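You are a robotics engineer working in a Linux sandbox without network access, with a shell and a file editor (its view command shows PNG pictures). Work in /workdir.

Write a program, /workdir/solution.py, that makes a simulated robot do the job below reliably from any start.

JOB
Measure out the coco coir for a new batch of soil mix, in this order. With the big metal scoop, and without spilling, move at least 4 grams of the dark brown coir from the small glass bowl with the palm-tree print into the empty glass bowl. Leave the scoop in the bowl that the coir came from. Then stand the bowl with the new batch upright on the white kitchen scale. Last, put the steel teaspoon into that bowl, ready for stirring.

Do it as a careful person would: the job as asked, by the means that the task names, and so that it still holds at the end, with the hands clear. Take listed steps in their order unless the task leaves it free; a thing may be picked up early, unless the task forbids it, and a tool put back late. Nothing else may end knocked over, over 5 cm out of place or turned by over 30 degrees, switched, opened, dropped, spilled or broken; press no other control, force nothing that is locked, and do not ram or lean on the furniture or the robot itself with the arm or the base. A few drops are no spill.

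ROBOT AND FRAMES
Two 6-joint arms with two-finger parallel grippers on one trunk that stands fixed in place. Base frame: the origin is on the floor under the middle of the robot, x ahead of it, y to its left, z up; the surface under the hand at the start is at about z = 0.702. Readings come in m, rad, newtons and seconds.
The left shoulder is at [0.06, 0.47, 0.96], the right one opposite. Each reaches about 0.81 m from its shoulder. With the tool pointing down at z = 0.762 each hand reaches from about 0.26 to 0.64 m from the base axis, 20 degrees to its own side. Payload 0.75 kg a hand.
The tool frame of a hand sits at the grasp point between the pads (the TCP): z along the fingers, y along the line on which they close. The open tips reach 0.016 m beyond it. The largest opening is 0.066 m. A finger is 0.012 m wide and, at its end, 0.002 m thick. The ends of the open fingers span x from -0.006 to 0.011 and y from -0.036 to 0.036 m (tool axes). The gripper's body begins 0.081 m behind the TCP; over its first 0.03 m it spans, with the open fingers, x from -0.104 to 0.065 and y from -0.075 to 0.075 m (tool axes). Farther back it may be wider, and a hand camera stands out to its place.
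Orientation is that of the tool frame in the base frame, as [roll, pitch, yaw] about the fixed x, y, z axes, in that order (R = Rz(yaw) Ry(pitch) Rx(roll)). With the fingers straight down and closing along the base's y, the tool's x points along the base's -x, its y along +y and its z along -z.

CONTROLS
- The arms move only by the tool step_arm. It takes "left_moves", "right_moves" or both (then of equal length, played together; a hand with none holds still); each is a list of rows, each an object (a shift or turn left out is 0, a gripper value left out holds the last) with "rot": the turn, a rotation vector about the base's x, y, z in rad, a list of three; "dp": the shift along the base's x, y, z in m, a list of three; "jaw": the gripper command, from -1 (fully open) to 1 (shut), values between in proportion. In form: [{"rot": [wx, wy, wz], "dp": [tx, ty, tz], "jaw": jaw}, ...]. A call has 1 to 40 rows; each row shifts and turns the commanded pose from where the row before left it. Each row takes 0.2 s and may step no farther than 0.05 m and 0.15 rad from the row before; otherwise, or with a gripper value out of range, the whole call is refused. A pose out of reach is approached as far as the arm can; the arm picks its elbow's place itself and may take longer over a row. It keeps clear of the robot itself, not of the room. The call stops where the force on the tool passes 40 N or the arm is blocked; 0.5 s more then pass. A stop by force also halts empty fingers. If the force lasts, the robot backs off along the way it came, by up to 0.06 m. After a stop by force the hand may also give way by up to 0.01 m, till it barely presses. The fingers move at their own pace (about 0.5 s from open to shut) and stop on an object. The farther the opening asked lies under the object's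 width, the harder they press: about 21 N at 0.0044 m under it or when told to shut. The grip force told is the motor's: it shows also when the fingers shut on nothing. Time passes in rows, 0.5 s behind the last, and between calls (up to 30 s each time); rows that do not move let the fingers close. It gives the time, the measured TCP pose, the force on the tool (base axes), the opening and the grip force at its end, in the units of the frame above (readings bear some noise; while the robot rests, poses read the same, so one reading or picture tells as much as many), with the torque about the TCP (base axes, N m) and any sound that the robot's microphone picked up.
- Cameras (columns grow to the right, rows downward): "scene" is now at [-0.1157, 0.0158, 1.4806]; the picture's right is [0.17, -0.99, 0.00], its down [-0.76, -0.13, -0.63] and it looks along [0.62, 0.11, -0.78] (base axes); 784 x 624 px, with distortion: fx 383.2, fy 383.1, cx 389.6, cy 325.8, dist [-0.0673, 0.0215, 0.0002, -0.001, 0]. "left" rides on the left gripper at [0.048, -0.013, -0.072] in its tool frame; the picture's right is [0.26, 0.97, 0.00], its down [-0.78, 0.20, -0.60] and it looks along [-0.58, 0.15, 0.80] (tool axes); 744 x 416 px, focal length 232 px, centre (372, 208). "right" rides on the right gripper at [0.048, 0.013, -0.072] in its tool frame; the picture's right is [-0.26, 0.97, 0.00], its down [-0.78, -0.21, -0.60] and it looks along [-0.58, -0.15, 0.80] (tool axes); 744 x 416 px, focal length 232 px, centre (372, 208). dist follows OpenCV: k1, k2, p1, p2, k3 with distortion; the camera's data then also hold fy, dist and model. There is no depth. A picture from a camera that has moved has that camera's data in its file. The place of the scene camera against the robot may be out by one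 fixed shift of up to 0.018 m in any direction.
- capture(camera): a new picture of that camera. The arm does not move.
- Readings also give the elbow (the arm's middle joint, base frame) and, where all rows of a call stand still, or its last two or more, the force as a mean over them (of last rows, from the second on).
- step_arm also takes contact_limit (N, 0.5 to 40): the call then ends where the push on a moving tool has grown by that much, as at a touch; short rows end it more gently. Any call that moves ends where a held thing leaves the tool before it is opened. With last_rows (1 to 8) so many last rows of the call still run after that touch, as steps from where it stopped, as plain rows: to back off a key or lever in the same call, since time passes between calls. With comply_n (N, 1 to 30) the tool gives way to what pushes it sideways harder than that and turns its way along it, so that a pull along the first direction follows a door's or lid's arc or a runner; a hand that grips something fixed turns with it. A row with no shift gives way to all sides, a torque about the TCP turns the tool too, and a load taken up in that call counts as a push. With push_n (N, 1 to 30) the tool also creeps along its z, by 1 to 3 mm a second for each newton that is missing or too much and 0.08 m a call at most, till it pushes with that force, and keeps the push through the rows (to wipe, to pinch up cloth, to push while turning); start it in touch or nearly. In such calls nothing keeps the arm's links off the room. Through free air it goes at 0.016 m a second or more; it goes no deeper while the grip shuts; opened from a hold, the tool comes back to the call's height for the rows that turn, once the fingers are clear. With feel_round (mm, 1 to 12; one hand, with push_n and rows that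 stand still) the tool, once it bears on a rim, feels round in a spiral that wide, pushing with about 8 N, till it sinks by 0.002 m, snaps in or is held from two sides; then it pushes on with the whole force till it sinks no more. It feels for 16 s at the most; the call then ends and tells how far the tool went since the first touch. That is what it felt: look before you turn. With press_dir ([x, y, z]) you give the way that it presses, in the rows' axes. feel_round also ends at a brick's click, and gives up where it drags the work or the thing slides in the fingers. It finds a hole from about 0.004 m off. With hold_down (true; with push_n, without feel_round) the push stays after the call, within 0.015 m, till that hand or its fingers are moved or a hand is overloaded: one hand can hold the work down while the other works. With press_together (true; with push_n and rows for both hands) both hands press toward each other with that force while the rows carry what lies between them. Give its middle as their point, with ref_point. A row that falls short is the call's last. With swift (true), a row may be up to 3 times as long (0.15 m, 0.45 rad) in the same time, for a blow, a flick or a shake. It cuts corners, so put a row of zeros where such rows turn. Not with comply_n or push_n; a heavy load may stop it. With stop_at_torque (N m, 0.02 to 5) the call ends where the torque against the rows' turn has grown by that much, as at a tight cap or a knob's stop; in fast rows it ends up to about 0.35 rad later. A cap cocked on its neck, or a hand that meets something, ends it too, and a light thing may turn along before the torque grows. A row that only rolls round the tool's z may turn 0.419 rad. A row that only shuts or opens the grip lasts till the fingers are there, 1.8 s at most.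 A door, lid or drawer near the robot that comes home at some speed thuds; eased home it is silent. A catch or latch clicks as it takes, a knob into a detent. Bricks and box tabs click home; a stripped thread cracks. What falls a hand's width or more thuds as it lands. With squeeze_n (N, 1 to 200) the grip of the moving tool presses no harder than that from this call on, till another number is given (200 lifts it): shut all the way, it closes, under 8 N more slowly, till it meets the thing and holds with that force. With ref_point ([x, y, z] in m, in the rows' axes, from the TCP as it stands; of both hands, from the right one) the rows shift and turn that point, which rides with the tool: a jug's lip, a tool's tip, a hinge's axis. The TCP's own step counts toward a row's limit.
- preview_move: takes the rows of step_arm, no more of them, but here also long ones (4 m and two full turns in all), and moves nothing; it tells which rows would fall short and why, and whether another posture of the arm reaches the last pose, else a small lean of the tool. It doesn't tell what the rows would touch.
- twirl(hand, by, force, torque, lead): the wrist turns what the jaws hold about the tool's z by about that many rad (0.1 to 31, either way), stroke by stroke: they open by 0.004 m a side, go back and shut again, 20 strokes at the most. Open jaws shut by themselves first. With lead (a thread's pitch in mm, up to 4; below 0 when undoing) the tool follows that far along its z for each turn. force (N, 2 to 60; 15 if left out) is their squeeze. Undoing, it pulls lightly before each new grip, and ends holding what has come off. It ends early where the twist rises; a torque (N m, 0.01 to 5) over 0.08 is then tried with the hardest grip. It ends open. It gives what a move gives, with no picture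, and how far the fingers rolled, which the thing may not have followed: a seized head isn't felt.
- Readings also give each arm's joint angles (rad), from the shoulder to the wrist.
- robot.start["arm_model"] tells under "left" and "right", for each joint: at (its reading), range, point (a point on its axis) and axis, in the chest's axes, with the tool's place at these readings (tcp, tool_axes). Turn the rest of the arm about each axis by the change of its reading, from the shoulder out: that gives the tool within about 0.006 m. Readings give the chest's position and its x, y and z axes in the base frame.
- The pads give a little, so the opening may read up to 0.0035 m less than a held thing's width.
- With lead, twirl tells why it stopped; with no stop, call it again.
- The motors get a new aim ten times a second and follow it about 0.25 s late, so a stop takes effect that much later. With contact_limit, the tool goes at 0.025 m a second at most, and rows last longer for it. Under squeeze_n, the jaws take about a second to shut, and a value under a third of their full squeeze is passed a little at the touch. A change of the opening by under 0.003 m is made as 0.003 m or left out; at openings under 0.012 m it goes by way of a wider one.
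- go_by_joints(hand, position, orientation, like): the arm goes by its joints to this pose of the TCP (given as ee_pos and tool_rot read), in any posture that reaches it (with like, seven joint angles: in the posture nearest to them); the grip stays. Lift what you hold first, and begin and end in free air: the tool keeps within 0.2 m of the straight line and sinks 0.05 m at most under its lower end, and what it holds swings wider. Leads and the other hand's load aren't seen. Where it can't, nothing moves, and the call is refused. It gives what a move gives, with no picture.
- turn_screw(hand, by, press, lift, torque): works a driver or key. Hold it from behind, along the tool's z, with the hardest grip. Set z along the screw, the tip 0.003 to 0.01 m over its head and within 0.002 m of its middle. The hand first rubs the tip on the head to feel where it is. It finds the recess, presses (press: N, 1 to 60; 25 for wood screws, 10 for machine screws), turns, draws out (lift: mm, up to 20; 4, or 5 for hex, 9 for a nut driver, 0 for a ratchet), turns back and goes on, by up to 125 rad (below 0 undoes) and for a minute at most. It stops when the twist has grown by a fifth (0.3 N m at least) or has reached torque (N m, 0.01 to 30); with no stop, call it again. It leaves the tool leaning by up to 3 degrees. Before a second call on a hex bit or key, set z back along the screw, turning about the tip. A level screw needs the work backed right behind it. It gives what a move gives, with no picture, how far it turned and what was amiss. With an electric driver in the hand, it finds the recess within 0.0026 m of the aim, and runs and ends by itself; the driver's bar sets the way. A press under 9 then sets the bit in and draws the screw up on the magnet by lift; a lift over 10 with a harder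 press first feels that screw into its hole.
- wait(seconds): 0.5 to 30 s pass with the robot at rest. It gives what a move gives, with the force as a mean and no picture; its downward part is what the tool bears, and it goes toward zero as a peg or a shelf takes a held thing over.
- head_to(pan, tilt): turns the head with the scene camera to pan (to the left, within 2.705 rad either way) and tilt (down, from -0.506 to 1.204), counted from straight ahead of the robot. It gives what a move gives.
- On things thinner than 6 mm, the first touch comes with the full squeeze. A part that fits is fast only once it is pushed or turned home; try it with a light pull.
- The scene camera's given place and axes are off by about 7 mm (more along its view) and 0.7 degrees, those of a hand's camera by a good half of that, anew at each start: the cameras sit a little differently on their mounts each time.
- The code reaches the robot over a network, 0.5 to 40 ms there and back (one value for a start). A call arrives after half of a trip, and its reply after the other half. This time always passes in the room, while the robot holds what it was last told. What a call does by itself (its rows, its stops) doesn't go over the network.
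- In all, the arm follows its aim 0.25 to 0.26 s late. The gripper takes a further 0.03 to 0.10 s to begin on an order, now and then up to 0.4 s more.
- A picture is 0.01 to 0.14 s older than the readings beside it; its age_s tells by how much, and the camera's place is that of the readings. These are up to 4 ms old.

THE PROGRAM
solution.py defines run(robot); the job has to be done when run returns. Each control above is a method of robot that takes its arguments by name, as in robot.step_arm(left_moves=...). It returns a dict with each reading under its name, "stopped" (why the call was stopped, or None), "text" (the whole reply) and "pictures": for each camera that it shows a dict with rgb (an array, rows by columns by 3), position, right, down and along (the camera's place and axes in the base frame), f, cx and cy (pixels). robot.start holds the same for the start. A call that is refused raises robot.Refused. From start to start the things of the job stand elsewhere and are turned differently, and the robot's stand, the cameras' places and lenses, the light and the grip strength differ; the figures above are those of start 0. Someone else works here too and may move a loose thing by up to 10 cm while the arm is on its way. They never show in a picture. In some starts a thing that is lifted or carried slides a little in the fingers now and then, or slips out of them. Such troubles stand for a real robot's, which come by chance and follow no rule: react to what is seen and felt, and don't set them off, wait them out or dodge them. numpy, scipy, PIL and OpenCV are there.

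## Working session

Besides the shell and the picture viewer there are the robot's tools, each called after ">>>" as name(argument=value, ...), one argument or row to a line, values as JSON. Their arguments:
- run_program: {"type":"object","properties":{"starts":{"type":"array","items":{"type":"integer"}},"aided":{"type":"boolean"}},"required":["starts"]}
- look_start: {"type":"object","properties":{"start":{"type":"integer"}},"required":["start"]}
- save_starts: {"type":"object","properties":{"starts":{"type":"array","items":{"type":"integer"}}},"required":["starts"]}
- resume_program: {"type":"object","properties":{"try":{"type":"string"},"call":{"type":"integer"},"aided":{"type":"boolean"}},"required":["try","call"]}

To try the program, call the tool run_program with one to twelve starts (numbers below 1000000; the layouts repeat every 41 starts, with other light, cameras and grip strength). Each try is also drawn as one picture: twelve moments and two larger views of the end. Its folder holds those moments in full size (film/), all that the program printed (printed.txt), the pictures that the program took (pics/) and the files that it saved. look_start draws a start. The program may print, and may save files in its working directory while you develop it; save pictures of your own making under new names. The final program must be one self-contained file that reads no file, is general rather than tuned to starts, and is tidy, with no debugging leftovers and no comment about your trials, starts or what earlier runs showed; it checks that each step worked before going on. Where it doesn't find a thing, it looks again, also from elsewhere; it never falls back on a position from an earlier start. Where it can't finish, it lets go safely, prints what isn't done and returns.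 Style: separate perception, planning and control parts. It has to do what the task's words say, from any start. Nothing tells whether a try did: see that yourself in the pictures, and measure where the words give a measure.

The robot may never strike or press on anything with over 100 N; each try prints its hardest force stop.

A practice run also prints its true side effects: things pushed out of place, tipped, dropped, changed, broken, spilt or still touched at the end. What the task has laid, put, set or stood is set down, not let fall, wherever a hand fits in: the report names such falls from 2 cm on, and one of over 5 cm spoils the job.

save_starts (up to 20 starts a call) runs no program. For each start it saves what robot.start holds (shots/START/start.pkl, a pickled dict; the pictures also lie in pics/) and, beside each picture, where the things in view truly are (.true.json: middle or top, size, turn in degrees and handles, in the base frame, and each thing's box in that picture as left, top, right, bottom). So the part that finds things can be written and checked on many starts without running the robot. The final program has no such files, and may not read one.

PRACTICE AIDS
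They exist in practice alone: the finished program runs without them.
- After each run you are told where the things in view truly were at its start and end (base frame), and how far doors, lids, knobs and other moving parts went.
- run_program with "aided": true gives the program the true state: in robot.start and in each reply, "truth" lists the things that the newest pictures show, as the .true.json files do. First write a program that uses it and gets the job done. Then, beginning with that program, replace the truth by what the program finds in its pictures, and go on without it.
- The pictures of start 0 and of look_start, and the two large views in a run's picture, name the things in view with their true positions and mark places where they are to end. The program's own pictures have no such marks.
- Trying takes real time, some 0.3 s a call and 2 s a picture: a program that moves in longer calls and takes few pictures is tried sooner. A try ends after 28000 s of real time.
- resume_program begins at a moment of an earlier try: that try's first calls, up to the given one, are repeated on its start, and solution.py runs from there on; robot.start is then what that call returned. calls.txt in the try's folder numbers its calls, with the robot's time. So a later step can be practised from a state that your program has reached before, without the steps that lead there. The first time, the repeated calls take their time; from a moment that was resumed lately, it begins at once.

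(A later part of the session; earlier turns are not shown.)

```bash
cd /workdir; ls; ls src dev; wc -l src/*.py; cat src/00* 2>/dev/null; cat src/10_geometry.py
```

```text
__pycache__
dev
pics
runs
shots
solution.py
src
start0
view
dev:
__pycache__
build.sh
cal.py
cal2.py
calls.py
common.py
design.py
disp.py
dry.py
dummy.py
e1.py
e2.py
e3.py
e4.py
e5.py
e6.py
fitm.py
fitm0.py
fr.py
harness.py
harness_old.py
lay.py
lib.py
mont.py
p1.py
p2.py
p3.py
pl.py
rp.py
sfm.py
sol.py
stub.py
summ.py
t0.py
t1.py
t2.py
t3.py
t4.py
t5.py
trace.py
truth.py
v1.py
v2.py
v3.py
v4.py
v5.py
vv.py
z1.py

src:
10_geometry.py
15_shapes.py
20_control.py
30_calibration.py
40_perception.py
50_planning.py
60_job.py
  253 src/10_geometry.py
  217 src/15_shapes.py
  153 src/20_control.py
  109 src/30_calibration.py
  243 src/40_perception.py
  365 src/50_planning.py
  356 src/60_job.py
 1696 total
"""Measure out coco coir: scoop it into the empty bowl, leave the scoop in the
coir bowl, stand the new batch on the scale and put the teaspoon into it.

Parts: geometry, control, perception, planning, and the job that ties them together.
All lengths are in metres, all angles in radians, all poses in the base frame.
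"""
from functools import partial

import cv2
import numpy as np
from scipy import ndimage
from scipy.spatial.transform import Rotation

cv2.setNumThreads(1)

# =============================================================================
# Geometry
# =============================================================================

TABLE = 0.702
UP = np.array([0.0, 0.0, 1.0])
SIDES = ("right", "left")


class Trouble(Exception):
    """A step that could not be done."""


def unit(v):
    v = np.asarray(v, float)
    return v / np.linalg.norm(v, axis=-1, keepdims=True)


def wrap(angle):
    return (angle + np.pi) % (2 * np.pi) - np.pi


def heading(angle):
    return np.stack([np.cos(angle), np.sin(angle), np.zeros(np.shape(angle))], -1)


def bearing(v):
    return np.arctan2(v[..., 1], v[..., 0])


def combinations(*values):
    """Every way to take one of each list, as one flat array for each list."""
    return [a.ravel() for a in np.meshgrid(*values, indexing="ij")]


def rot_about(axis, angle):
    i, j = (axis + 1) % 3, (axis + 2) % 3
    R = np.zeros(np.shape(angle) + (3, 3))
    R[..., axis, axis] = 1
    R[..., i, i] = R[..., j, j] = np.cos(angle)
    R[..., j, i] = np.sin(angle)
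    R[..., i, j] = -R[..., j, i]
    return R


rot_x, rot_y, rot_z = (partial(rot_about, axis) for axis in range(3))


def rot_exp(w):
    w = np.array(w, float)
    return Rotation.from_rotvec(w.reshape(-1, 3)).as_matrix().reshape(w.shape + (3,))


def rot_log(R):
    return Rotation.from_matrix(np.array(R).reshape(-1, 3, 3)).as_rotvec().reshape(R.shape[:-1])


def turned(R, v):
    return (R @ np.asarray(v, float)[..., None])[..., 0]


def back(R):
    return np.swapaxes(R, -1, -2)


class Pose:
    """A rigid transform, or a whole array of them: positions and rotation matrices."""

    def __init__(self, p=(0, 0, 0), R=np.eye(3)):
        self.shape = np.broadcast_shapes(np.shape(p)[:-1], np.shape(R)[:-2])
        self.p = np.zeros(self.shape + (3,)) + p
        self.R = np.zeros(self.shape + (3, 3)) + R

    @staticmethod
    def chain(*parts):
        """Single poses and rows of poses, joined to one row."""
        return Pose(np.concatenate([part.p.reshape(-1, 3) for part in parts]),
                    np.concatenate([part.R.reshape(-1, 3, 3) for part in parts]))

    @staticmethod
    def courses(*stages):
        """Arrays of poses, joined along a new last axis."""
        shape = np.broadcast_shapes(*(stage.shape for stage in stages))
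        return Pose(np.stack([np.broadcast_to(stage.p, shape + (3,)) for stage in stages], -2),
                    np.stack([np.broadcast_to(stage.R, shape + (3, 3)) for stage in stages], -3))

    def __getitem__(self, index):
        index = index if isinstance(index, tuple) else (index,)
        return Pose(self.p[index + (slice(None),)], self.R[index + (slice(None),) * 2])

    def __matmul__(self, other):
        return Pose(self.p + turned(self.R, other.p), self.R @ other.R)

    def inv(self):
        return Pose(-turned(back(self.R), self.p), back(self.R))

    def apply(self, points):
        moved = np.asarray(points, float) @ back(self.R)
        return moved + (self.p[..., None, :] if self.shape and np.ndim(points) > 1 else self.p)

    def shifted(self, shift):
        return Pose(self.p + shift, self.R)

    def nudged(self, change):
        """Shifted by the first three numbers and turned by the last three, in its own axes."""
        return self @ Pose(change[..., :3], rot_exp(change[..., 3:]))

    def toward(self, other, share):
        share = np.asarray(share, float)[..., None]
        turn = rot_exp(share * rot_log(other.R @ back(self.R)))
        return Pose(self.p + share * (other.p - self.p), turn @ self.R)

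    def gap(self, other):
        """Distance and angle to another pose."""
        return np.linalg.norm(other.p - self.p, axis=-1), np.linalg.norm(rot_log(other.R @ back(self.R)), axis=-1)


def in_steps(poses, step, turn):
    """A row of poses, with more put between them so that neighbours lie close."""
    dense = [poses[0]]
    for k in range(poses.shape[0] - 1):
        distance, angle = poses[k].gap(poses[k + 1])
        n = int(max(distance / step, angle / turn)) + 1
        dense.append(poses[k].toward(poses[k + 1], np.arange(1, n + 1) / n))
    return Pose.chain(*dense)


class Kinematics:
    """One arm's six joints, from the shoulder out."""

    UPPER, FORE, HAND, CRANK = 0.3059, 0.3, 0.1997, 0.1974

    def __init__(self, side, start):
        model = start["arm_model"][side]
        limits = np.delete(np.array(model["range"]), 2, axis=0)
        self.low, self.high = limits.T
        self.shoulder = np.array(start["chest position"]) + model["point"][1]
        self.sign = 1 if side == "right" else -1

    def links(self, joints):
        """The elbow's place, the wrist's place and the tool's pose."""
        q = np.moveaxis(joints, -1, 0)
        waist = rot_z(self.sign * q[0])
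        fore = waist @ rot_y(q[1] + q[2])
        R = fore @ rot_z(self.sign * q[3]) @ rot_y(q[4]) @ rot_z(self.sign * q[5])
        elbow = self.shoulder + (waist @ rot_y(q[1] + self.CRANK))[..., 2] * self.UPPER
        wrist = elbow + fore[..., 2] * self.FORE
        return elbow, wrist, Pose(wrist + R[..., 2] * self.HAND, R)

    def forward(self, joints):
        return self.links(joints)[2]

    def inverse(self, tool):
        """Joint angles with the elbow up and the wrist's bend positive; the elbow is straight if out of reach."""
        d = tool.p - tool.R[..., 2] * self.HAND - self.shoulder
        span = np.clip(np.linalg.norm(d, axis=-1), 0.02, self.UPPER + self.FORE - 1e-6)
        rise = np.arctan2(np.hypot(d[..., 0], d[..., 1]), d[..., 2])
        upper = rise - np.arccos((self.UPPER**2 + span**2 - self.FORE**2) / (2 * self.UPPER * span))
        fore = rise + np.arccos((self.FORE**2 + span**2 - self.UPPER**2) / (2 * self.FORE * span))
        M = back(rot_z(bearing(d)) @ rot_y(fore)) @ tool.R
        return np.stack([self.sign * bearing(d), upper - self.CRANK, fore - upper + self.CRANK,
                         self.sign * np.arctan2(M[..., 1, 2], M[..., 0, 2]),
                         np.arccos(np.clip(M[..., 2, 2], -1, 1)),
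                         self.sign * np.arctan2(M[..., 2, 1], -M[..., 2, 0])], -1)


class View:
    """A picture with its camera's pose and lens."""

    def __init__(self, picture, name):
        self.name = name
        self.rgb = picture["rgb"]
        u, _, vt = np.linalg.svd(np.column_stack([picture[k] for k in ("right", "down", "along")]))
        self.pose = Pose(picture["position"], u @ vt)
        self.lens = np.array([[picture["f"], 0, picture["cx"] - 0.5],
                              [0, picture.get("fy", picture["f"]), picture["cy"] - 0.5], [0, 0, 1]])
        self.dist = np.array(picture.get("dist", np.zeros(5)), float)
        self.joints = None
        self.mount = None
        self.free = np.ones(self.rgb.shape[:2], np.float32)
        self.slack = np.full(3, 0.002)
        self.cache = {}

    def project(self, points):
        """Pixels of the points; far outside the picture for those behind the camera."""
        c = (np.asarray(points, float) - self.pose.p) @ self.pose.R
        depth = np.maximum(c[..., 2], 1e-4)
        x, y = c[..., 0] / depth, c[..., 1] / depth
        if self.dist.any():
            k1, k2, p1, p2, k3 = self.dist
            r2 = np.minimum(x * x + y * y, 3.0)
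            gain = 1 + r2 * (k1 + r2 * (k2 + r2 * k3))
            x, y = (x * gain + 2 * p1 * x * y + p2 * (r2 + 2 * x * x),
                    y * gain + p1 * (r2 + 2 * y * y) + 2 * p2 * x * y)
        pixels = np.stack([x, y], -1) * np.diag(self.lens)[:2] + self.lens[:2, 2]
        return np.where(c[..., 2:] > 1e-3, np.clip(pixels, -1e4, 1e4), -1e4)

    def rays(self, pixels):
        """Unit directions of the pixels in the camera's own axes."""
        flat = cv2.undistortPoints(np.asarray(pixels, float).reshape(-1, 1, 2), self.lens, self.dist)
        return unit(np.c_[flat[:, 0], np.ones(len(flat))])

    def blind(self, hulls, cover, plate):
        """Mark what the robot hides: the hulls of sets of points, a cover of balls, and the base plate."""
        height, width = self.free.shape
        pixels = np.stack(np.meshgrid(np.arange(1.5, width, 4), np.arange(1.5, height, 4)), -1)
        rays, middles = self.rays(pixels) @ self.pose.R.T, cover[:, :3] - self.pose.p
        grazing = (middles**2).sum(1) - cover[:, 3]**2
        hit = (rays @ middles.T > np.sqrt(np.where(grazing > 0, grazing, np.inf))).any(1)
        for z in plate[:, 2]:
            reach = (z - self.pose.p[2]) / rays[:, 2]
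            hit |= (reach > 0) & (self.pose.p[0] + reach * rays[:, 0] < plate[1, 0] + 0.004)
        hidden = cv2.resize(hit.reshape(pixels.shape[:2]).astype(np.uint8), (width, height), interpolation=cv2.INTER_NEAREST)
        for hull in hulls:
            cv2.fillConvexPoly(hidden, cv2.convexHull(self.project(hull).astype(np.int32)), 1)
        self.free = 1 - cv2.dilate(hidden, np.ones((5, 5))).astype(np.float32)

    def sample(self, image, points):
        """The image's values where the points appear; zero outside it."""
        pixels = self.project(points).astype(np.float32)
        grid = pixels.reshape(-1, pixels.shape[-2], 2)
        values = cv2.remap(image, grid[..., 0], grid[..., 1], cv2.INTER_LINEAR)
        return values.reshape(pixels.shape[:-1] + image.shape[2:])


class Grid:
    """A rectangle of the table seen from above: rows run along x, columns along y."""

    def __init__(self, x0, x1, y0, y1, cell):
        self.origin, self.cell = np.array([x0, y0]), cell
        self.x, self.y = np.meshgrid(np.arange(x0, x1, cell), np.arange(y0, y1, cell), indexing="ij")

    def points(self, z):
        return np.stack([self.x, self.y, np.full_like(self.x, z)], -1)

    def place(self, index):
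        return self.origin + np.asarray(index) * self.cell
```

```bash
cd /workdir; cat src/15_shapes.py; cat src/20_control.py
```

```text
# =============================================================================
# Shapes
#
# Each tells how far points lie from it, gives balls (x, y, z, radius) that cover it, and its outline
# as an eye sees it: points, their tangents, and the side on which the picture shows more of its CUE.
# =============================================================================

def balls(points, radius):
    points = np.reshape(points, (-1, 3))
    return np.c_[points, np.broadcast_to(radius, len(points))]


def block(low, high, radius):
    """Balls that fill a box."""
    axes = [np.linspace(a + radius, b - radius, int((b - a - 2 * radius) / (1.5 * radius)) + 2)
            for a, b in zip(low, high)]
    return balls(np.column_stack(combinations(*axes)), radius)


def ball_distance(points, cover):
    nearest = np.full(points.shape[:-1], np.inf)
    for *middle, radius in cover:
        nearest = np.minimum(nearest, np.linalg.norm(points - middle, axis=-1) - radius)
    return nearest


def box_distance(points, low, high):
    beyond = np.maximum(np.asarray(low) - points, points - np.asarray(high))
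    return np.linalg.norm(np.maximum(beyond, 0), axis=-1) + np.minimum(beyond.max(-1), 0)


def ring(radius, height, count):
    return heading(np.arange(count) * 2 * np.pi / count) * radius + UP * height


def contour(corners, count):
    """Points at even steps along a line that has the thing on its left, with tangents and inward directions."""
    length = np.r_[0, np.cumsum(np.linalg.norm(np.diff(corners, axis=0), axis=1))]
    ends = np.column_stack([np.interp(np.linspace(0, length[-1], count + 1), length, c) for c in np.transpose(corners)])
    tangents = unit(np.diff(ends, axis=0))
    return np.array([(ends[1:] + ends[:-1]) / 2, tangents, np.cross(UP, tangents)])


def edge_line(stations):
    """The upper edge of a utensil, from its rear end round its tip and back."""
    return np.r_[stations[:, :3] * [1, -1, 1], stations[::-1, :3]]


class Bowl:
    """A round glass bowl; its frame lies under the middle of its foot."""

    WALL, FLOOR, REACH = 0.0035, 0.006, 0.09
    CUE, EDGES = "dark", {"dark": 1.0}

    def __init__(self, name, radius, height):
        self.name, self.radius, self.height = name, radius, height
        self.MIDDLE = UP * height * 0.7
        self.radii = radius * np.array([0.55, 0.76, 0.86, 0.945, 1.0])
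        self.levels = height * np.array([0.0, 0.27, 0.48, 0.685, 1.0])
        self.hull = np.concatenate([ring(r, z, 24) for r, z in zip(self.radii, self.levels)])
        self.balls = balls(self.hull, 0.0)
        r, z = np.meshgrid(np.arange(300) / 1000, np.arange(300) / 1000, indexing="ij")
        outer = np.interp(z, self.levels, self.radii)
        glass = (z <= height) & (r <= outer) & ((r >= outer - self.WALL) | (z <= self.FLOOR))
        self.table = ndimage.distance_transform_edt(~glass) / 1000

    def distance(self, points):
        r, z = np.hypot(points[..., 0], points[..., 1]), points[..., 2]
        return self.table[tuple(np.clip(v * 1000 + 0.5, 0, 299).astype(int) for v in (r, z))]

    def outline(self, eye):
        """The rim; the glass under it looks dark."""
        outward = ring(1.0, 0.0, 96)
        wall = -UP - 0.18 * outward
        facing = (np.cross(np.cross(UP, outward), wall) * (eye - UP * self.height - self.radius * outward)).sum(1) < 0
        points = outward * (self.radius - np.where(facing, 0.003, 0.0))[:, None] + UP * self.height
        return points, np.cross(UP, outward), wall

    def lift(self, points, gap):
        """How far the points have to rise to lie that gap clear of the bowl."""
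        r = np.hypot(points[..., 0], points[..., 1])
        inside = np.interp(r + self.WALL + gap, self.radii, self.levels)
        surface = np.where(r < self.radius + gap, np.maximum(inside, self.FLOOR), 0.0)
        return (surface + gap - points[..., 2]).max(-1)


class Scoop:
    """The scoop; its frame lies where the handle meets the pan, x to the tip, z up."""

    name = "scoop"
    # Along the pan: x, half its width, the height of its rim and that of its keel.
    STATIONS = np.array([[0, 35.5, 10.5, -22.5], [40, 37.4, 10.7, -23.3], [70, 37.6, 10.0, -24.0],
                         [86, 37.3, 6.6, -24.0], [105, 35.6, -1.3, -23.3], [114, 31.0, -5.5, -22.5],
                         [121, 24.8, -9.2, -21.5], [128, 13.0, -16.0, -20.0], [131, 0.5, -18.9, -19.0]]) / 1000
    TIP = np.array([0.131, 0.0, -0.019])
    MIDDLE = np.array([0.02, 0.0, 0.0])
    LOAD = np.array([0.105, 0.0, -0.005])
    GRIP = np.array([-0.025, 0.0, 0.0])
    # Along the handle: x and its radius.
    HANDLE = np.array([[-91, 0], [-89.5, 5], [-86, 8], [-80, 9.8], [-68, 10.5], [-50, 9.3], [-35, 7.9], [-20, 7.5],
                       [-5, 8]]) / 1000
    LYING = Pose([0, 0, 0.0225])
    FACE = np.column_stack(combinations(np.linspace(0.02, 0.1, 6), [-0.015, 0, 0.015], [-0.01]))
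    REACH, CUE, EDGES = 0.14, "grey", {"grey": 1.0, "dark": 0.6}

    def __init__(self):
        stations = np.r_[np.arange(0, 0.12, 0.004), np.arange(0.12, 0.131, 0.002), 0.131]
        self.hull = np.concatenate([self.section(x, 13) for x in stations])
        self.balls = np.r_[balls([self.section(x, 7) for x in np.linspace(0, 0.13, 9)], 0.0),
                           balls(np.linspace([-0.08, 0, 0], [-0.01, 0, 0], 6), 0.01)]
        rim = edge_line(self.STATIONS)
        self.rim = np.concatenate([contour(rim, 72), contour(rim[[-1, 0]], 18)], 1)
        self.handle = contour(edge_line(np.c_[self.HANDLE[::-1] * [1, -1], 0 * self.HANDLE[:, 0]]), 40)

    def outline(self, eye):
        """The pan's rim, and the handle's sides as they face the eye."""
        return np.concatenate([self.rim, self.handle @ rot_x(np.arctan2(-eye[1], eye[2])).T], 1)

    def section(self, x, count):
        """Points across the pan, from rim to rim."""
        width, rim, keel = (np.interp(x, self.STATIONS[:, 0], column) for column in self.STATIONS.T[1:])
        radius = (width**2 + (rim - keel)**2) / (2 * (rim - keel))
        angle = np.linspace(-1, 1, count) * np.arctan2(width, radius - rim + keel)
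        return np.c_[np.full(count, x), radius * np.sin(angle), keel + radius * (1 - np.cos(angle))]

    def distance(self, points):
        return np.minimum(box_distance(points, [0, -0.037, -0.024], [0.13, 0.037, 0.011]),
                          box_distance(points, [-0.09, -0.008, -0.008], [0, 0.008, 0.008]))


class Spoon:
    """The teaspoon; its frame lies on the table under its middle, x to its bowl."""

    name = "teaspoon"
    # Along it: x, half its width, the height of its edge and that of its underside.
    STATIONS = np.array([[-70, 1.5, 2, 0], [-65, 4, 2.5, 0.5], [-45, 3.7, 5, 3], [-18, 2.8, 9, 7], [10, 2, 13, 11],
                         [23, 2.5, 13, 11], [29, 8, 11, 6], [37, 13, 9.5, 1.5], [47, 14.5, 8.5, 0],
                         [58, 12, 8, 1], [66, 7, 8, 4], [70, 1, 8, 7]]) / 1000
    MIDDLE = np.array([0.0, 0.0, 0.007])
    GRIP = np.array([-0.005, 0.0, 0.01])
    LYING = Pose()
    TIP = np.array([0.07, 0.0, 0.007])
    FACE = STATIONS[1:-1, :3] * [1, 0, 1]
    REACH, CUE, EDGES = 0.08, "grey", {"grey": 1.0}

    def __init__(self):
        x = np.linspace(-0.07, 0.07, 57)
        width, edge, keel = (np.interp(x, self.STATIONS[:, 0], column) for column in self.STATIONS.T[1:])
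        self.hull = np.r_[np.c_[x, width, edge], np.c_[x, -width, edge], np.c_[x, 0 * x, keel]]
        self.balls = balls(self.hull[::4], 0.0)
        self.edge = contour(edge_line(self.STATIONS), 90)

    def outline(self, eye):
        return self.edge

    def distance(self, points):
        return box_distance(points, [-0.07, -0.012, 0], [0.07, 0.012, 0.013])


class Scale:
    """The kitchen scale; its frame lies under its middle, x from the display to the pan."""

    name = "scale"
    HALF = np.array([0.11, 0.085])
    MIDDLE = np.array([0.0, 0.0, 0.018])
    PAN = np.array([0.018, 0.0, 0.018])
    FACE = np.column_stack(combinations(np.linspace(-0.1, 0.1, 6), np.linspace(-0.075, 0.075, 5), [0.018]))
    REACH, CUE, EDGES = 0.145, "grey", {"grey": 1.0}

    def __init__(self):
        turn = np.radians(np.r_[0:91:30, 90:181:30, 180:271:30, 270:361:30])
        middles = np.repeat([[1, 1], [-1, 1], [-1, -1], [1, -1]], 4, 0) * (self.HALF - 0.016)
        corners = np.c_[middles, np.full(16, 0.017)] + 0.016 * heading(turn)
        self.edge = contour(np.r_[corners, corners[:1]], 100)
        self.hull = np.r_[corners, corners * [1, 1, 0]]

    def outline(self, eye):
        """The upper edge; the lower one where the side faces the eye."""
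        points, tangents, inward = self.edge
        return points - 0.013 * np.outer(((eye - points) * inward).sum(1) < 0, UP), tangents, inward

    def distance(self, points):
        return box_distance(points, [*-self.HALF, 0], [*self.HALF, self.PAN[2]])


class Hand:
    """The gripper, in the tool's frame."""

    # Along a finger: z, its radius there, and x of the two balls that cover it.
    FINGER = np.array([[12, 3, -3, 8], [3, 4.5, -2, 8], [-10, 6.5, -2, 10], [-25, 10, -2, 13],
                       [-45, 14, -3, 22], [-65, 18, -3, 22]]) / 1000
    BODY = np.r_[block([-0.04, -0.08, -0.14], [0.045, 0.08, -0.078], 0.022),
                 block([-0.11, -0.027, -0.13], [-0.03, 0.027, -0.076], 0.018),
                 balls([[0.045, 0, -0.088]], 0.026), balls([[0, 0, -0.16], [0, 0, -0.2]], 0.045)]
    BULK = np.array([[0, 0, -0.03, 0.05], [0, 0.04, -0.1, 0.06], [0, -0.04, -0.1, 0.06],
                     [-0.07, 0, -0.1, 0.05], [0, 0, -0.18, 0.055]])

    def wedges(self, opening):
        """Corners whose hull covers each finger as the hand's own camera sees it."""
        corners = np.array([[x, y + opening / 2, z] for z, front, rear, thick in
                            [(0.017, 0.012, -0.007, 0.004), (-0.025, 0.022, -0.013, 0.017), (-0.064, 0.015, -0.02, 0.08)]
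                            for x in (front, rear) for y in (-0.0005, thick)])
        return corners, corners * [1, -1, 1]

    def tips(self, opening):
        return np.column_stack(combinations([-0.006, 0.011], np.array([-1, 1]) * (opening / 2 + 0.002), [0.016]))

    def fingers(self, opening):
        return np.array([[x, side * (opening / 2 + radius), z, radius]
                         for side in (1, -1) for z, radius, *across in self.FINGER for x in across])


COIR_BOWL = Bowl("coir bowl", 0.072, 0.073)
BATCH_BOWL = Bowl("batch bowl", 0.085, 0.081)
SCOOP, SPOON, SCALE, HAND = Scoop(), Spoon(), Scale(), Hand()

# =============================================================================
# Control
# =============================================================================

PARKED = np.array([-0.15, -0.35, 1.9, 0.0, 1.5, 0.0])
FULL_OPENING = 0.066


class Arm:
    """Moves one arm along paths of true joint angles.

    The true angles are the read ones plus offsets that calibration finds. Friction
    makes each joint trail its command, so the command leads by that much.
    """

    PLAY = np.array([0.003, 0.017, 0.009, 0.004, 0.006, 0.004])

    def __init__(self, rig, side):
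        self.rig, self.side = rig, side
        self.kin = Kinematics(side, rig.reading)
        self.offsets = np.zeros(6)
        self.base_error = np.zeros(3)
        self.mount_error = np.zeros(6)
        self.anchor()

    def read(self, name):
        return self.rig.reading[f"{self.side}_{name}"]

    def read_pose(self):
        return Pose(self.read("ee_pos"), Rotation.from_euler("xyz", self.read("tool_rot")).as_matrix())

    def read_joints(self):
        return self.kin.inverse(self.read_pose())

    def joints(self):
        return self.read_joints() + self.offsets

    def target(self):
        """The joint angles that were last asked for."""
        return self.goal + self.offsets

    def forward(self, q):
        return self.kin.forward(q).shifted(self.base_error)

    def pose(self):
        return self.forward(self.joints())

    def inverse(self, tool):
        return self.kin.inverse(tool.shifted(-self.base_error))

    def room(self, q):
        """How far the joints are from their ends, from a straight elbow and a straight wrist."""
        read = q - self.offsets
        low = np.maximum(self.kin.low, [-np.inf, -np.inf, 0.55, -np.inf, 0.15, -np.inf])
        return np.minimum(read - low, self.kin.high - read).min(-1)

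    def bulk(self):
        """A few large balls that cover the whole arm."""
        elbow, wrist, tool = self.kin.links(self.joints())
        return np.r_[balls(np.linspace(self.kin.shoulder, elbow, 5), 0.07), balls(np.linspace(elbow, wrist, 7), 0.05),
                     balls(tool.apply(HAND.BULK[:, :3]), HAND.BULK[:, 3])]

    def opening(self):
        return self.read("opening")

    def anchor(self):
        """Take the present reading for the commanded pose."""
        self.aim = self.read_pose()
        self.goal = self.read_joints()
        self.way = np.zeros(6)
        self.trim = np.zeros(6)

    def _rows_to(self, read_goal):
        self.way = np.clip(self.way + (read_goal - self.goal) / 0.004, -1, 1)
        self.goal = read_goal
        aim = self.kin.forward(read_goal + self.trim + self.way * self.PLAY)
        distance, angle = self.aim.gap(aim)
        n = int(max(distance / 0.048, angle / 0.145)) + 1
        row = {"dp": ((aim.p - self.aim.p) / n).tolist(), "rot": (rot_log(aim.R @ self.aim.R.T) / n).tolist()}
        self.aim = aim
        return [dict(row) for _ in range(n)]

    def _send(self, rows, **options):
        for k in range(0, len(rows), 40):
            self.rig.reading = self.rig.robot.step_arm(**{f"{self.side}_moves": rows[k:k + 40]}, **options)
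            if self.rig.reading["stopped"]:
                self.anchor()
                raise Trouble(f"the {self.side} arm stopped: {self.rig.reading['stopped']}")

    def follow(self, path, **options):
        """Play the joint angles, one set to a row."""
        self._send([row for q in path for row in self._rows_to(q - self.offsets)], **options)

    def glide(self, path, speed=0.035, turn=0.12):
        """Go straight in joint space from each set of joint angles to the next."""
        dense, here = [], self.target()
        for q in path:
            distance = self.forward(here).gap(self.forward(q))[0]
            n = int(max(distance / speed, np.abs(q - here).max() / turn)) + 1
            dense += [here + (q - here) * (k + 1) / n for k in range(n)]
            here = q
        self.follow(dense)

    def settle(self, tolerance=0.0015, tries=3):
        """Trim the command until the tool rests where it is wanted; in free air only."""
        for _ in range(tries):
            distance, angle = self.read_pose().gap(self.kin.forward(self.goal))
            if distance < tolerance and angle < 8 * tolerance:
                break
            error = self.goal - self.read_joints()
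            backward = (error * self.way < 0) & (np.abs(error) > 0.002)
            self.way = np.where(backward, np.sign(error), self.way)
            self.trim = np.clip(self.trim + np.where(backward, 0.5, 0.9) * error, -0.04, 0.04)
            self._send(self._rows_to(self.goal))

    def grip(self, width, **options):
        """Move the fingers to an opening; zero shuts them on whatever lies between."""
        jaw = float(np.clip(1 - 2 * width / FULL_OPENING, -1, 1))
        self._send([{"jaw": jaw}, {"jaw": jaw}], **options)


class Rig:
    """The robot's two arms and three cameras."""

    def __init__(self, robot):
        self.robot = robot
        self.reading = robot.start
        self.arms = {side: Arm(self, side) for side in SIDES}
        self.scene_error = np.zeros(6)

    def aim_head(self, pan, tilt):
        self.reading = self.robot.head_to(pan=pan, tilt=tilt)

    def look(self, name):
        """A new picture, with the camera's pose as calibration has it."""
        if name in SIDES:
            self.reading = self.robot.wait(seconds=0.5)
        view = View(self.robot.capture(camera=name)["pictures"][name], name)
        view.mount = view.pose
        if name in SIDES:
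            view.joints = self.arms[name].read_joints()
            view.mount = self.arms[name].kin.forward(view.joints).inv() @ view.pose
        self.place_camera(view)
        return view

    def place_camera(self, view):
        if view.name in SIDES:
            arm = self.arms[view.name]
            view.pose = arm.forward(view.joints + arm.offsets).nudged(arm.mount_error) @ view.mount
        else:
            view.pose = view.mount.nudged(self.scene_error)
```

```bash
cd /workdir; cat src/30_calibration.py; cat src/40_perception.py
```

```text
# =============================================================================
# Perception: calibration
# =============================================================================

SURVEY_POSTURES = np.array([
    [-0.1, 0.1, 1.9, 0.5, 1.1, -1.8],
    [0.3, -0.5, 2.6, 0.9, 0.7, -0.7],
    [0.4, 0.5, 1.2, -0.2, 1.9, -0.2],
    [0.7, 0.7, 1.1, 0.7, 1.4, 0.2],
    [1.1, 0.7, 1.0, -0.6, 1.4, 1.2],
    [0.9, 0.7, 1.0, 0.0, 1.0, -1.5],
    [1.4, 0.1, 1.8, -0.7, 1.6, -1.5],
    [0.9, 0.0, 1.6, 0.0, 1.7, 0.6],
])


def finger_mask(views):
    """Pixels of one hand's camera that its open fingers cover: dark in nearly every picture."""
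    brightness = np.array([v.rgb.max(-1) for v in views], np.float32)
    brightness /= np.percentile(brightness, 90, axis=(1, 2), keepdims=True)
    dark = (np.percentile(brightness, 75, axis=0) < 0.5).astype(np.uint8)
    dark = cv2.morphologyEx(dark, cv2.MORPH_CLOSE, np.ones((15, 15)))
    return cv2.dilate(dark, np.ones((9, 9))) > 0


def find_features(view):
    """Rays and descriptors of features: in the picture itself, and in its plan of the table."""
    sift = cv2.SIFT_create(1200, contrastThreshold=0.015)
    grey = cv2.createCLAHE(2.0, (6, 6)).apply(cv2.cvtColor(view.rgb, cv2.COLOR_RGB2GRAY))
    free = view.free.astype(np.uint8)
    grid = Grid(0.14, 0.8, -0.6, 0.55, 0.0013)
    plan = view.sample(grey, grid.points(TABLE))
    plan_free = cv2.erode(view.sample(free, grid.points(TABLE)), np.ones((9, 9)))
    sets = []
    for image, mask in ((grey, free), (plan, plan_free)):
        keys, descriptors = sift.detectAndCompute(image, mask)
        if len(keys) < 3:
            sets.append(None)
            continue
        pixels = np.array([key.pt for key in keys]) - 0.25
        if image is plan:
            pixels = view.project(np.c_[grid.place(pixels[:, ::-1]), np.full(len(keys), TABLE)])
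        sets.append((view.rays(pixels), np.sqrt(descriptors / descriptors.sum(1, keepdims=True))))
    return sets


def match_features(views):
    """Pairs of rays that show the same point: the two views' numbers, then the two rays."""
    features = [find_features(view) for view in views]
    matches = []
    for i in range(len(views)):
        for j in range(i):
            for first, second in zip(features[i], features[j]):
                if first is None or second is None:
                    continue
                likeness = first[1] @ second[1].T
                rows, best = np.arange(len(likeness)), likeness.argmax(1)
                top, mutual = likeness[rows, best], likeness.argmax(0)[best] == rows
                likeness[rows, best] = -1
                good = mutual & (1 - top < 0.6 * (1 - likeness.max(1)))
                if good.sum() >= 5:
                    matches.append((np.full(good.sum(), i), np.full(good.sum(), j),
                                    first[0][good], second[0][best[good]]))
    if not matches:
        raise Trouble("the cameras show nothing to calibrate the arms by")
    return [np.concatenate(column) for column in zip(*matches)]


def calibrate(rig, views):
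    """Find the joints' offsets and the cameras' true places, so that all views agree.

    Matched rays have to meet, and most of them on the table. Returns, for each camera,
    the number of matches that agree in the end.
    """
    i, j, ray_i, ray_j = match_features(views)
    arm_spread = [0.03, 0.015, 0.015, 0.06, 0.03, 0.06] + [0.002] * 3 + [0.005] * 3 + [0.004] * 3
    spread = np.array([0.015] * 3 + [0.012] * 3 + arm_spread * 2)

    def misfit(x):
        rig.scene_error = x[:6]
        for side, part in zip(SIDES, x[6:].reshape(2, -1)):
            arm = rig.arms[side]
            arm.offsets, arm.base_error, arm.mount_error = part[:6], part[6:9], part[9:]
        for view in views:
            rig.place_camera(view)
        p, R = np.array([v.pose.p for v in views]), np.array([v.pose.R for v in views])
        a, b = np.einsum("nij,nj->ni", R[i], ray_i), np.einsum("nij,nj->ni", R[j], ray_j)
        base = p[j] - p[i]
        normal_a, normal_b = np.cross(base, a), np.cross(base, b)
        skew = (normal_a * b).sum(1) / np.sqrt((normal_a**2 + normal_b**2).sum(1))
        reach_a = (TABLE - p[i, 2:]) / np.minimum(a[:, 2:], -0.05)
        reach_b = (TABLE - p[j, 2:]) / np.minimum(b[:, 2:], -0.05)
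        apart = (a * reach_a - b * reach_b - base)[:, :2] / np.hypot(reach_a, reach_b)
        return np.c_[skew, apart] * 232

    x = np.zeros(len(spread))
    for scale in (40, 30, 20, 12, 8, 5, 3, 2, 1.5, 1, 1, 0.7, 0.5, 0.5, 0.5):
        r = misfit(x)
        slope = np.stack([(misfit(x + 1e-5 * e) - r).ravel() / 1e-5 for e in np.eye(len(x))], 1)
        meeting = 1 / (1 + (r[:, 0] / scale)**2)**2
        on_table = 0.3 / (1 + (r[:, 1]**2 + r[:, 2]**2) / (1.5 * scale)**2)**2
        weight = np.c_[meeting, on_table, on_table].ravel() * 0.3 / scale**2
        x = x - np.linalg.solve((slope.T * weight) @ slope + np.diag(spread**-2),
                                slope.T @ (weight * r.ravel()) + x / spread**2)
    agree = np.linalg.norm(misfit(x), axis=1) < 1.5
    names = np.array([view.name for view in views])
    return {name: int((agree & ((names[i] == name) | (names[j] == name))).sum()) for name in SIDES + ("scene",)}



# =============================================================================
# Perception: finding things by their outlines
# =============================================================================

WORK_AREA = (0.12, 0.8, -0.62, 0.56)
CELL, LEVEL, DIRECTIONS = 0.002, 0.008, 16
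SOFT_EDGE = {"grey": 0.05, "dark": 0.06}


def channel(view, name):
    """One quality of each pixel, as a log ratio, so that exposure and colour cast only add a constant."""
    if name not in view.cache:
        red, green, blue = cv2.split(np.log(cv2.GaussianBlur(view.rgb.astype(np.float32), (0, 0), 0.6) + 12))
        view.cache.update(grey=blue - red, dark=-(red + green) / 2, green=green - red)
    return view.cache[name]


def slopes(image):
    return np.dstack([cv2.Sobel(image, cv2.CV_32F, *axis, scale=0.125) for axis in ((1, 0), (0, 1))])


def free_at(view, points):
    return view.sample(view.free, points) > 0.99


class EdgeStack:
    """How well the views agree on edges in level planes over a part of the table, for each direction."""

    def __init__(self, shape, views, grid):
        self.shape, self.views, self.grid, self.planes = shape, views, grid, {}

    def plane(self, level):
        if level not in self.planes:
            points = self.grid.points(TABLE + level * LEVEL)
            total, count = np.zeros((DIRECTIONS,) + points.shape[:2], np.float32), 0.7
            for view in self.views:
                seen = cv2.erode(free_at(view, points).astype(np.float32), np.ones((3, 3)))
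                seen *= np.minimum(0.45 / np.linalg.norm(points - view.pose.p, axis=-1), 1).astype(np.float32)
                slope = slopes(cv2.GaussianBlur(view.sample(channel(view, self.shape.CUE), points), (0, 0), 0.7))
                size = np.linalg.norm(slope, axis=-1) + 1e-6
                way, strength = slope / size[..., None], seen * size / (size + SOFT_EDGE[self.shape.CUE])
                for k, (x, y, _) in enumerate(heading(np.arange(DIRECTIONS) * 2 * np.pi / DIRECTIONS).tolist()):
                    match = way[..., 1] * x + way[..., 0] * y
                    match = (match if self.shape.CUE == "dark" else np.maximum(match, 0))**2
                    total[k] += cv2.dilate(strength * match * match, np.ones((3, 3)))
                count = count + seen
            self.planes[level] = (total - total.mean(0)) / count
        return self.planes[level]

    def best(self, stance):
        """A map of how well the outline fits, for a thing that stands like this over each cell."""
        points, tangents, inward = outline_from(self.shape, stance, stance.p + UP)
        across = np.cross(UP, tangents)
        across *= np.sign((across * inward).sum(1, keepdims=True))
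        direction = np.round(bearing(across) / (2 * np.pi) * DIRECTIONS).astype(int) % DIRECTIONS
        steps = np.round(np.c_[points[:, :2] / CELL, (points[:, 2] - TABLE) / LEVEL]).astype(int)
        rim = int(self.shape.REACH / CELL)
        rows, columns = np.array(self.grid.x.shape) - 2 * rim
        fit = np.zeros((rows, columns), np.float32)
        for (i, j, level), k in zip(steps[::2], direction[::2]):
            fit += self.plane(level)[k, rim + i:rim + i + rows, rim + j:rim + j + columns]
        return fit / len(steps[::2]), rim


def outline_from(shape, pose, eye):
    points, tangents, inward = shape.outline(pose.inv().apply(eye))
    return pose.apply(points), tangents @ pose.R.T, inward @ pose.R.T


def candidates(shape, views, area, stances, count):
    """The poses within the area at which the thing's outline fits best."""
    margin = shape.REACH * np.array([-1, 1, -1, 1])
    stack = EdgeStack(shape, views, Grid(*(area + margin), CELL))
    best = which = None
    for k in range(stances.shape[0]):
        fit, rim = stack.best(stances[k])
        if best is None:
            best, which = fit, np.zeros(fit.shape, int)
        which[fit > best] = k
        best = np.maximum(best, fit)
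    peaks = np.argwhere(best == cv2.dilate(best, np.ones((11, 11))))
    peaks = peaks[np.argsort(-best[tuple(peaks.T)])[:count]]
    return [stances[which[i, j]].shifted([*stack.grid.place([i + rim, j + rim]), 0]) for i, j in peaks]


def edge_matches(shape, pose, view, reach):
    """For the outline's points in view: the points, and what is known of the nearest edge across each.

    That is: how many pixels a shift of the point moves it toward the edge, how many pixels off the edge lies,
    how clear it is, and how many pixels a metre spans there.
    """
    points, tangents, inward = outline_from(shape, pose, view.pose.p)
    seen = free_at(view, points)
    points, tangents, inward = points[seen], tangents[seen], inward[seen]
    if len(points) < 4:
        return None
    pixels = view.project(points)
    gain = np.stack([(view.project(points + 1e-4 * axis) - pixels) / 1e-4 for axis in np.eye(3)], -1)
    normal = unit(turned(gain, tangents)[:, ::-1] * [1, -1] + 1e-9)
    normal *= np.where((normal * turned(gain, inward)).sum(1, keepdims=True) < 0, -1, 1)
    pull = turned(back(gain), normal)
    zoom = np.linalg.norm(pull, axis=1)
    span = np.clip(reach * zoom, 1.5, 40)
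    offsets = span[:, None] * np.linspace(-1.2, 1.2, 2 * int(min(3 * span.max(), 40)) + 1)
    line = (pixels[:, None] + offsets[..., None] * normal[:, None]).astype(np.float32)
    clarity = np.zeros(offsets.shape)
    for name, weight in shape.EDGES.items():
        if ("slopes", name) not in view.cache:
            view.cache["slopes", name] = slopes(channel(view, name)) * (cv2.erode(view.free, np.ones((3, 3))) > 0)[..., None]
        slope = cv2.remap(view.cache["slopes", name], line[..., 0], line[..., 1], cv2.INTER_LINEAR)
        size, rise = np.linalg.norm(slope, axis=-1) + 1e-6, (slope * normal[:, None]).sum(-1)
        rise = np.maximum(rise, 0) if name == shape.CUE else np.abs(rise)
        crest = rise >= ndimage.maximum_filter1d(rise, 3, axis=1, mode="constant", cval=np.inf)
        clarity = np.maximum(clarity, weight * crest * (rise / size)**6 * size / (size + SOFT_EDGE[name]))
    rows, best = np.arange(len(points)), (clarity * np.exp(-0.5 * (offsets / span[:, None])**2)).argmax(1)
    return points, pull, offsets[rows, best], clarity[rows, best], zoom


def refine(shape, start, views, spread, pivot=None, reach=0.008):
    """Fit the outline to the edges in all views. Returns the pose and the evidence for it.

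    The spread tells how far the pose may change: along, across and up, then in roll, pitch and yaw about the pivot.
    Each camera may be a little off its place as well, by its own slack.
    """
    frame = Pose(start.p if pivot is None else pivot, rot_z(bearing(start.R[:, 0])))
    spread = np.r_[spread, np.concatenate([view.slack for view in views])]
    x = np.zeros(len(spread))
    for reach in np.r_[np.geomspace(reach, 0.002, 6), 0.002, 0.0015]:
        pose = frame.nudged(x[:6]) @ frame.inv() @ start
        normal, pull_sum, evidence = np.diag(spread**-2.0), -x / spread**2, []
        for k, view in enumerate(views):
            own = slice(6 + 3 * k, 9 + 3 * k)
            matches = edge_matches(shape, pose.shifted(x[own]), view, reach)
            if matches is None:
                continue
            points, pull, offset, clarity, zoom = matches
            noise = 0.6 + 0.0006 * zoom
            weight = 0.25 * clarity / noise**2 / (1 + (offset / np.maximum(0.5 * reach * zoom, noise))**2)
            slope = np.zeros((len(points), len(x)))
            slope[:, :6] = np.c_[pull @ frame.R, np.cross(points - frame.p, pull) @ frame.R]
            slope[:, own] = pull
            normal += (slope.T * weight) @ slope
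            pull_sum += slope.T @ (weight * offset)
            evidence.append(clarity * np.exp(-0.5 * (offset / noise)**2))
        x += np.linalg.solve(normal, pull_sum)
    return frame.nudged(x[:6]) @ frame.inv() @ start, np.concatenate(evidence + [[]])


def resting(shape, height, yaws, pitches=(0,), rolls=(0,)):
    """Poses over the origin, turned by these angles (degrees), with the lowest point at that height over the table."""
    yaw, pitch, roll = (np.radians(angle) for angle in combinations(yaws, pitches, rolls))
    poses = Pose(R=rot_z(yaw) @ rot_y(pitch) @ rot_x(roll))
    return poses.shifted((TABLE + height - poses.apply(shape.hull)[..., 2].min(-1))[:, None] * UP)


# How each thing may lie on the table, and how it may rest on or in another thing.
ON_TABLE = {SCOOP: resting(SCOOP, 0, range(0, 360, 4), rolls=(-25, 0, 25)), SPOON: resting(SPOON, 0, range(0, 360, 3)),
            SCALE: resting(SCALE, 0, range(0, 180, 2)), COIR_BOWL: resting(COIR_BOWL, 0, [0]),
            BATCH_BOWL: resting(BATCH_BOWL, 0, [0])}
RAISED = {SCOOP: resting(SCOOP, 0.008, range(0, 360, 6), (32, 42), (-25, 0, 25)),
          SPOON: resting(SPOON, 0.025, range(0, 360, 5), (20, 28, 36)), BATCH_BOWL: resting(BATCH_BOWL, 0.018, [0])}
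LOOSE = [0.015, 0.015, 0.006, 0.4, 0.15, 0.2]
SPREAD = {SCOOP: [0.02, 0.02, 0.001, 0.4, 0.02, 0.2], SPOON: [0.02, 0.02, 0.0005, 0.02, 0.005, 0.2],
          SCALE: [0.02, 0.02, 0.0005, 0.002, 0.002, 0.1], COIR_BOWL: [0.02, 0.02, 0.0005, 0.002, 0.002, 1e-6]}
SPREAD[BATCH_BOWL] = SPREAD[COIR_BOWL]
# The share of an outline that chance edges may cover, and the least share that counts as the thing.
CHANCE = {SCOOP: (0.2, 0.35), SPOON: (0.15, 0.25), SCALE: (0.2, 0.3), COIR_BOWL: (0.1, 0.2), BATCH_BOWL: (0.1, 0.2)}


def share_of(points, views, name, level):
    """The share of the points that have more than that level of a quality, over all views that show them."""
    passed = [view.sample(channel(view, name), points)[free_at(view, points)] > level for view in views]
    return np.concatenate(passed + [[0]]).mean()


def likeness(shape, pose, views):
    """From 0 to 1, how well the colours suit the thing: palms on the bowls, steel or white for the rest."""
    if isinstance(shape, Bowl):
        wall = np.concatenate([ring(shape.radius * 0.95, shape.height * level, 60) for level in (0.62, 0.7, 0.78)])
        return min(share_of(pose.apply(wall), views, "green", 0.05) / 0.08, 1)
    return min(share_of(pose.apply(shape.FACE), views, "grey", -0.45) / 0.6, 1)


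def facing_scale(pose, views):
    """The scale's pose, turned round if its display and key show at the far end."""
    ends = [np.column_stack(combinations(sign * np.linspace(0.075, 0.095, 4), np.linspace(-0.06, 0.06, 25), [0.018]))
            for sign in (-1, 1)]
    marks = np.zeros(2)
    for view in views:
        for k, end in enumerate(ends):
            darkness = view.sample(channel(view, "dark"), pose.apply(end))[free_at(view, pose.apply(end))]
            marks[k] += np.abs(darkness - np.median(darkness)).sum() if len(darkness) > 50 else 0
    return pose if marks[0] >= marks[1] else pose @ Pose(R=rot_z(np.pi))


def best_fit(shape, starts, views):
    """The best fit from these starts, each a pose with its spread; None if none of them is the thing."""
    chance, least = CHANCE[shape]
    best, most = None, 4.0
    for start, spread in starts:
        pose, evidence = refine(shape, start, views, spread)
        worth = (evidence * likeness(shape, pose, views) - chance).sum()
        if worth > most and evidence.mean() > least:
            best, most = pose, worth
    return best


def find(shape, views, area=WORK_AREA, raised=False):
    """Where the views show a thing at rest within the area, or None."""
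    starts = [(pose, SPREAD[shape]) for pose in candidates(shape, views, np.array(area), ON_TABLE[shape], 6)]
    if raised:
        spread = SPREAD[shape] if shape is BATCH_BOWL else LOOSE
        starts += [(pose, spread) for pose in candidates(shape, views, np.array(area), RAISED[shape], 6)]
    pose = best_fit(shape, starts, views)
    return facing_scale(pose, views) if shape is SCALE and pose else pose


def locate(shape, guess, views):
    """Where the views show a thing at rest that was last known at the guess, or None."""
    raised = shape in RAISED and guess.apply(shape.hull)[:, 2].min() > TABLE + 0.004
    pose = find(shape, views, np.repeat(guess.p[:2], 2) + 0.13 * np.array([-1, 1, -1, 1]), raised)
    if pose is None:
        return None
    turn = bearing(guess.R[:, 0]) - bearing(pose.R[:, 0])
    if shape is SCALE:
        return pose @ Pose(R=rot_z(np.pi * np.round(turn / np.pi)))
    return pose @ Pose(R=rot_z(turn)) if isinstance(shape, Bowl) else pose


def in_hand(shape, guess, grip, views):
    """The pose of a held thing, which may have turned about the grip's middle or slid in the fingers; or None."""
    if shape is SCOOP:
        pitch, roll = combinations(np.radians([0, -12, 12, 24]), np.radians([0, -15, 15]))
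        starts = Pose(grip.p, guess.R @ rot_y(pitch) @ rot_x(roll)) @ Pose(grip.p, guess.R).inv() @ guess
    else:
        turns = np.radians([[0, 0, 0], [6, 0, 0], [-6, 0, 0], [0, 8, 0], [0, -8, 0], [6, 8, 0], [-6, 8, 0], [6, -8, 0], [-6, -8, 0]])
        starts = grip @ Pose(R=rot_exp(turns)) @ grip.inv() @ guess
    fits = [refine(shape, starts[k], views, [0.006, 0.004, 0.004, 0.15, 0.15, 0.06], grip.p) for k in range(starts.shape[0])]
    chance, least = CHANCE[shape]
    pose, evidence = max(fits, key=lambda fit: (fit[1] - chance).sum())
    return pose if evidence.size > 20 and evidence.mean() > least else None
```

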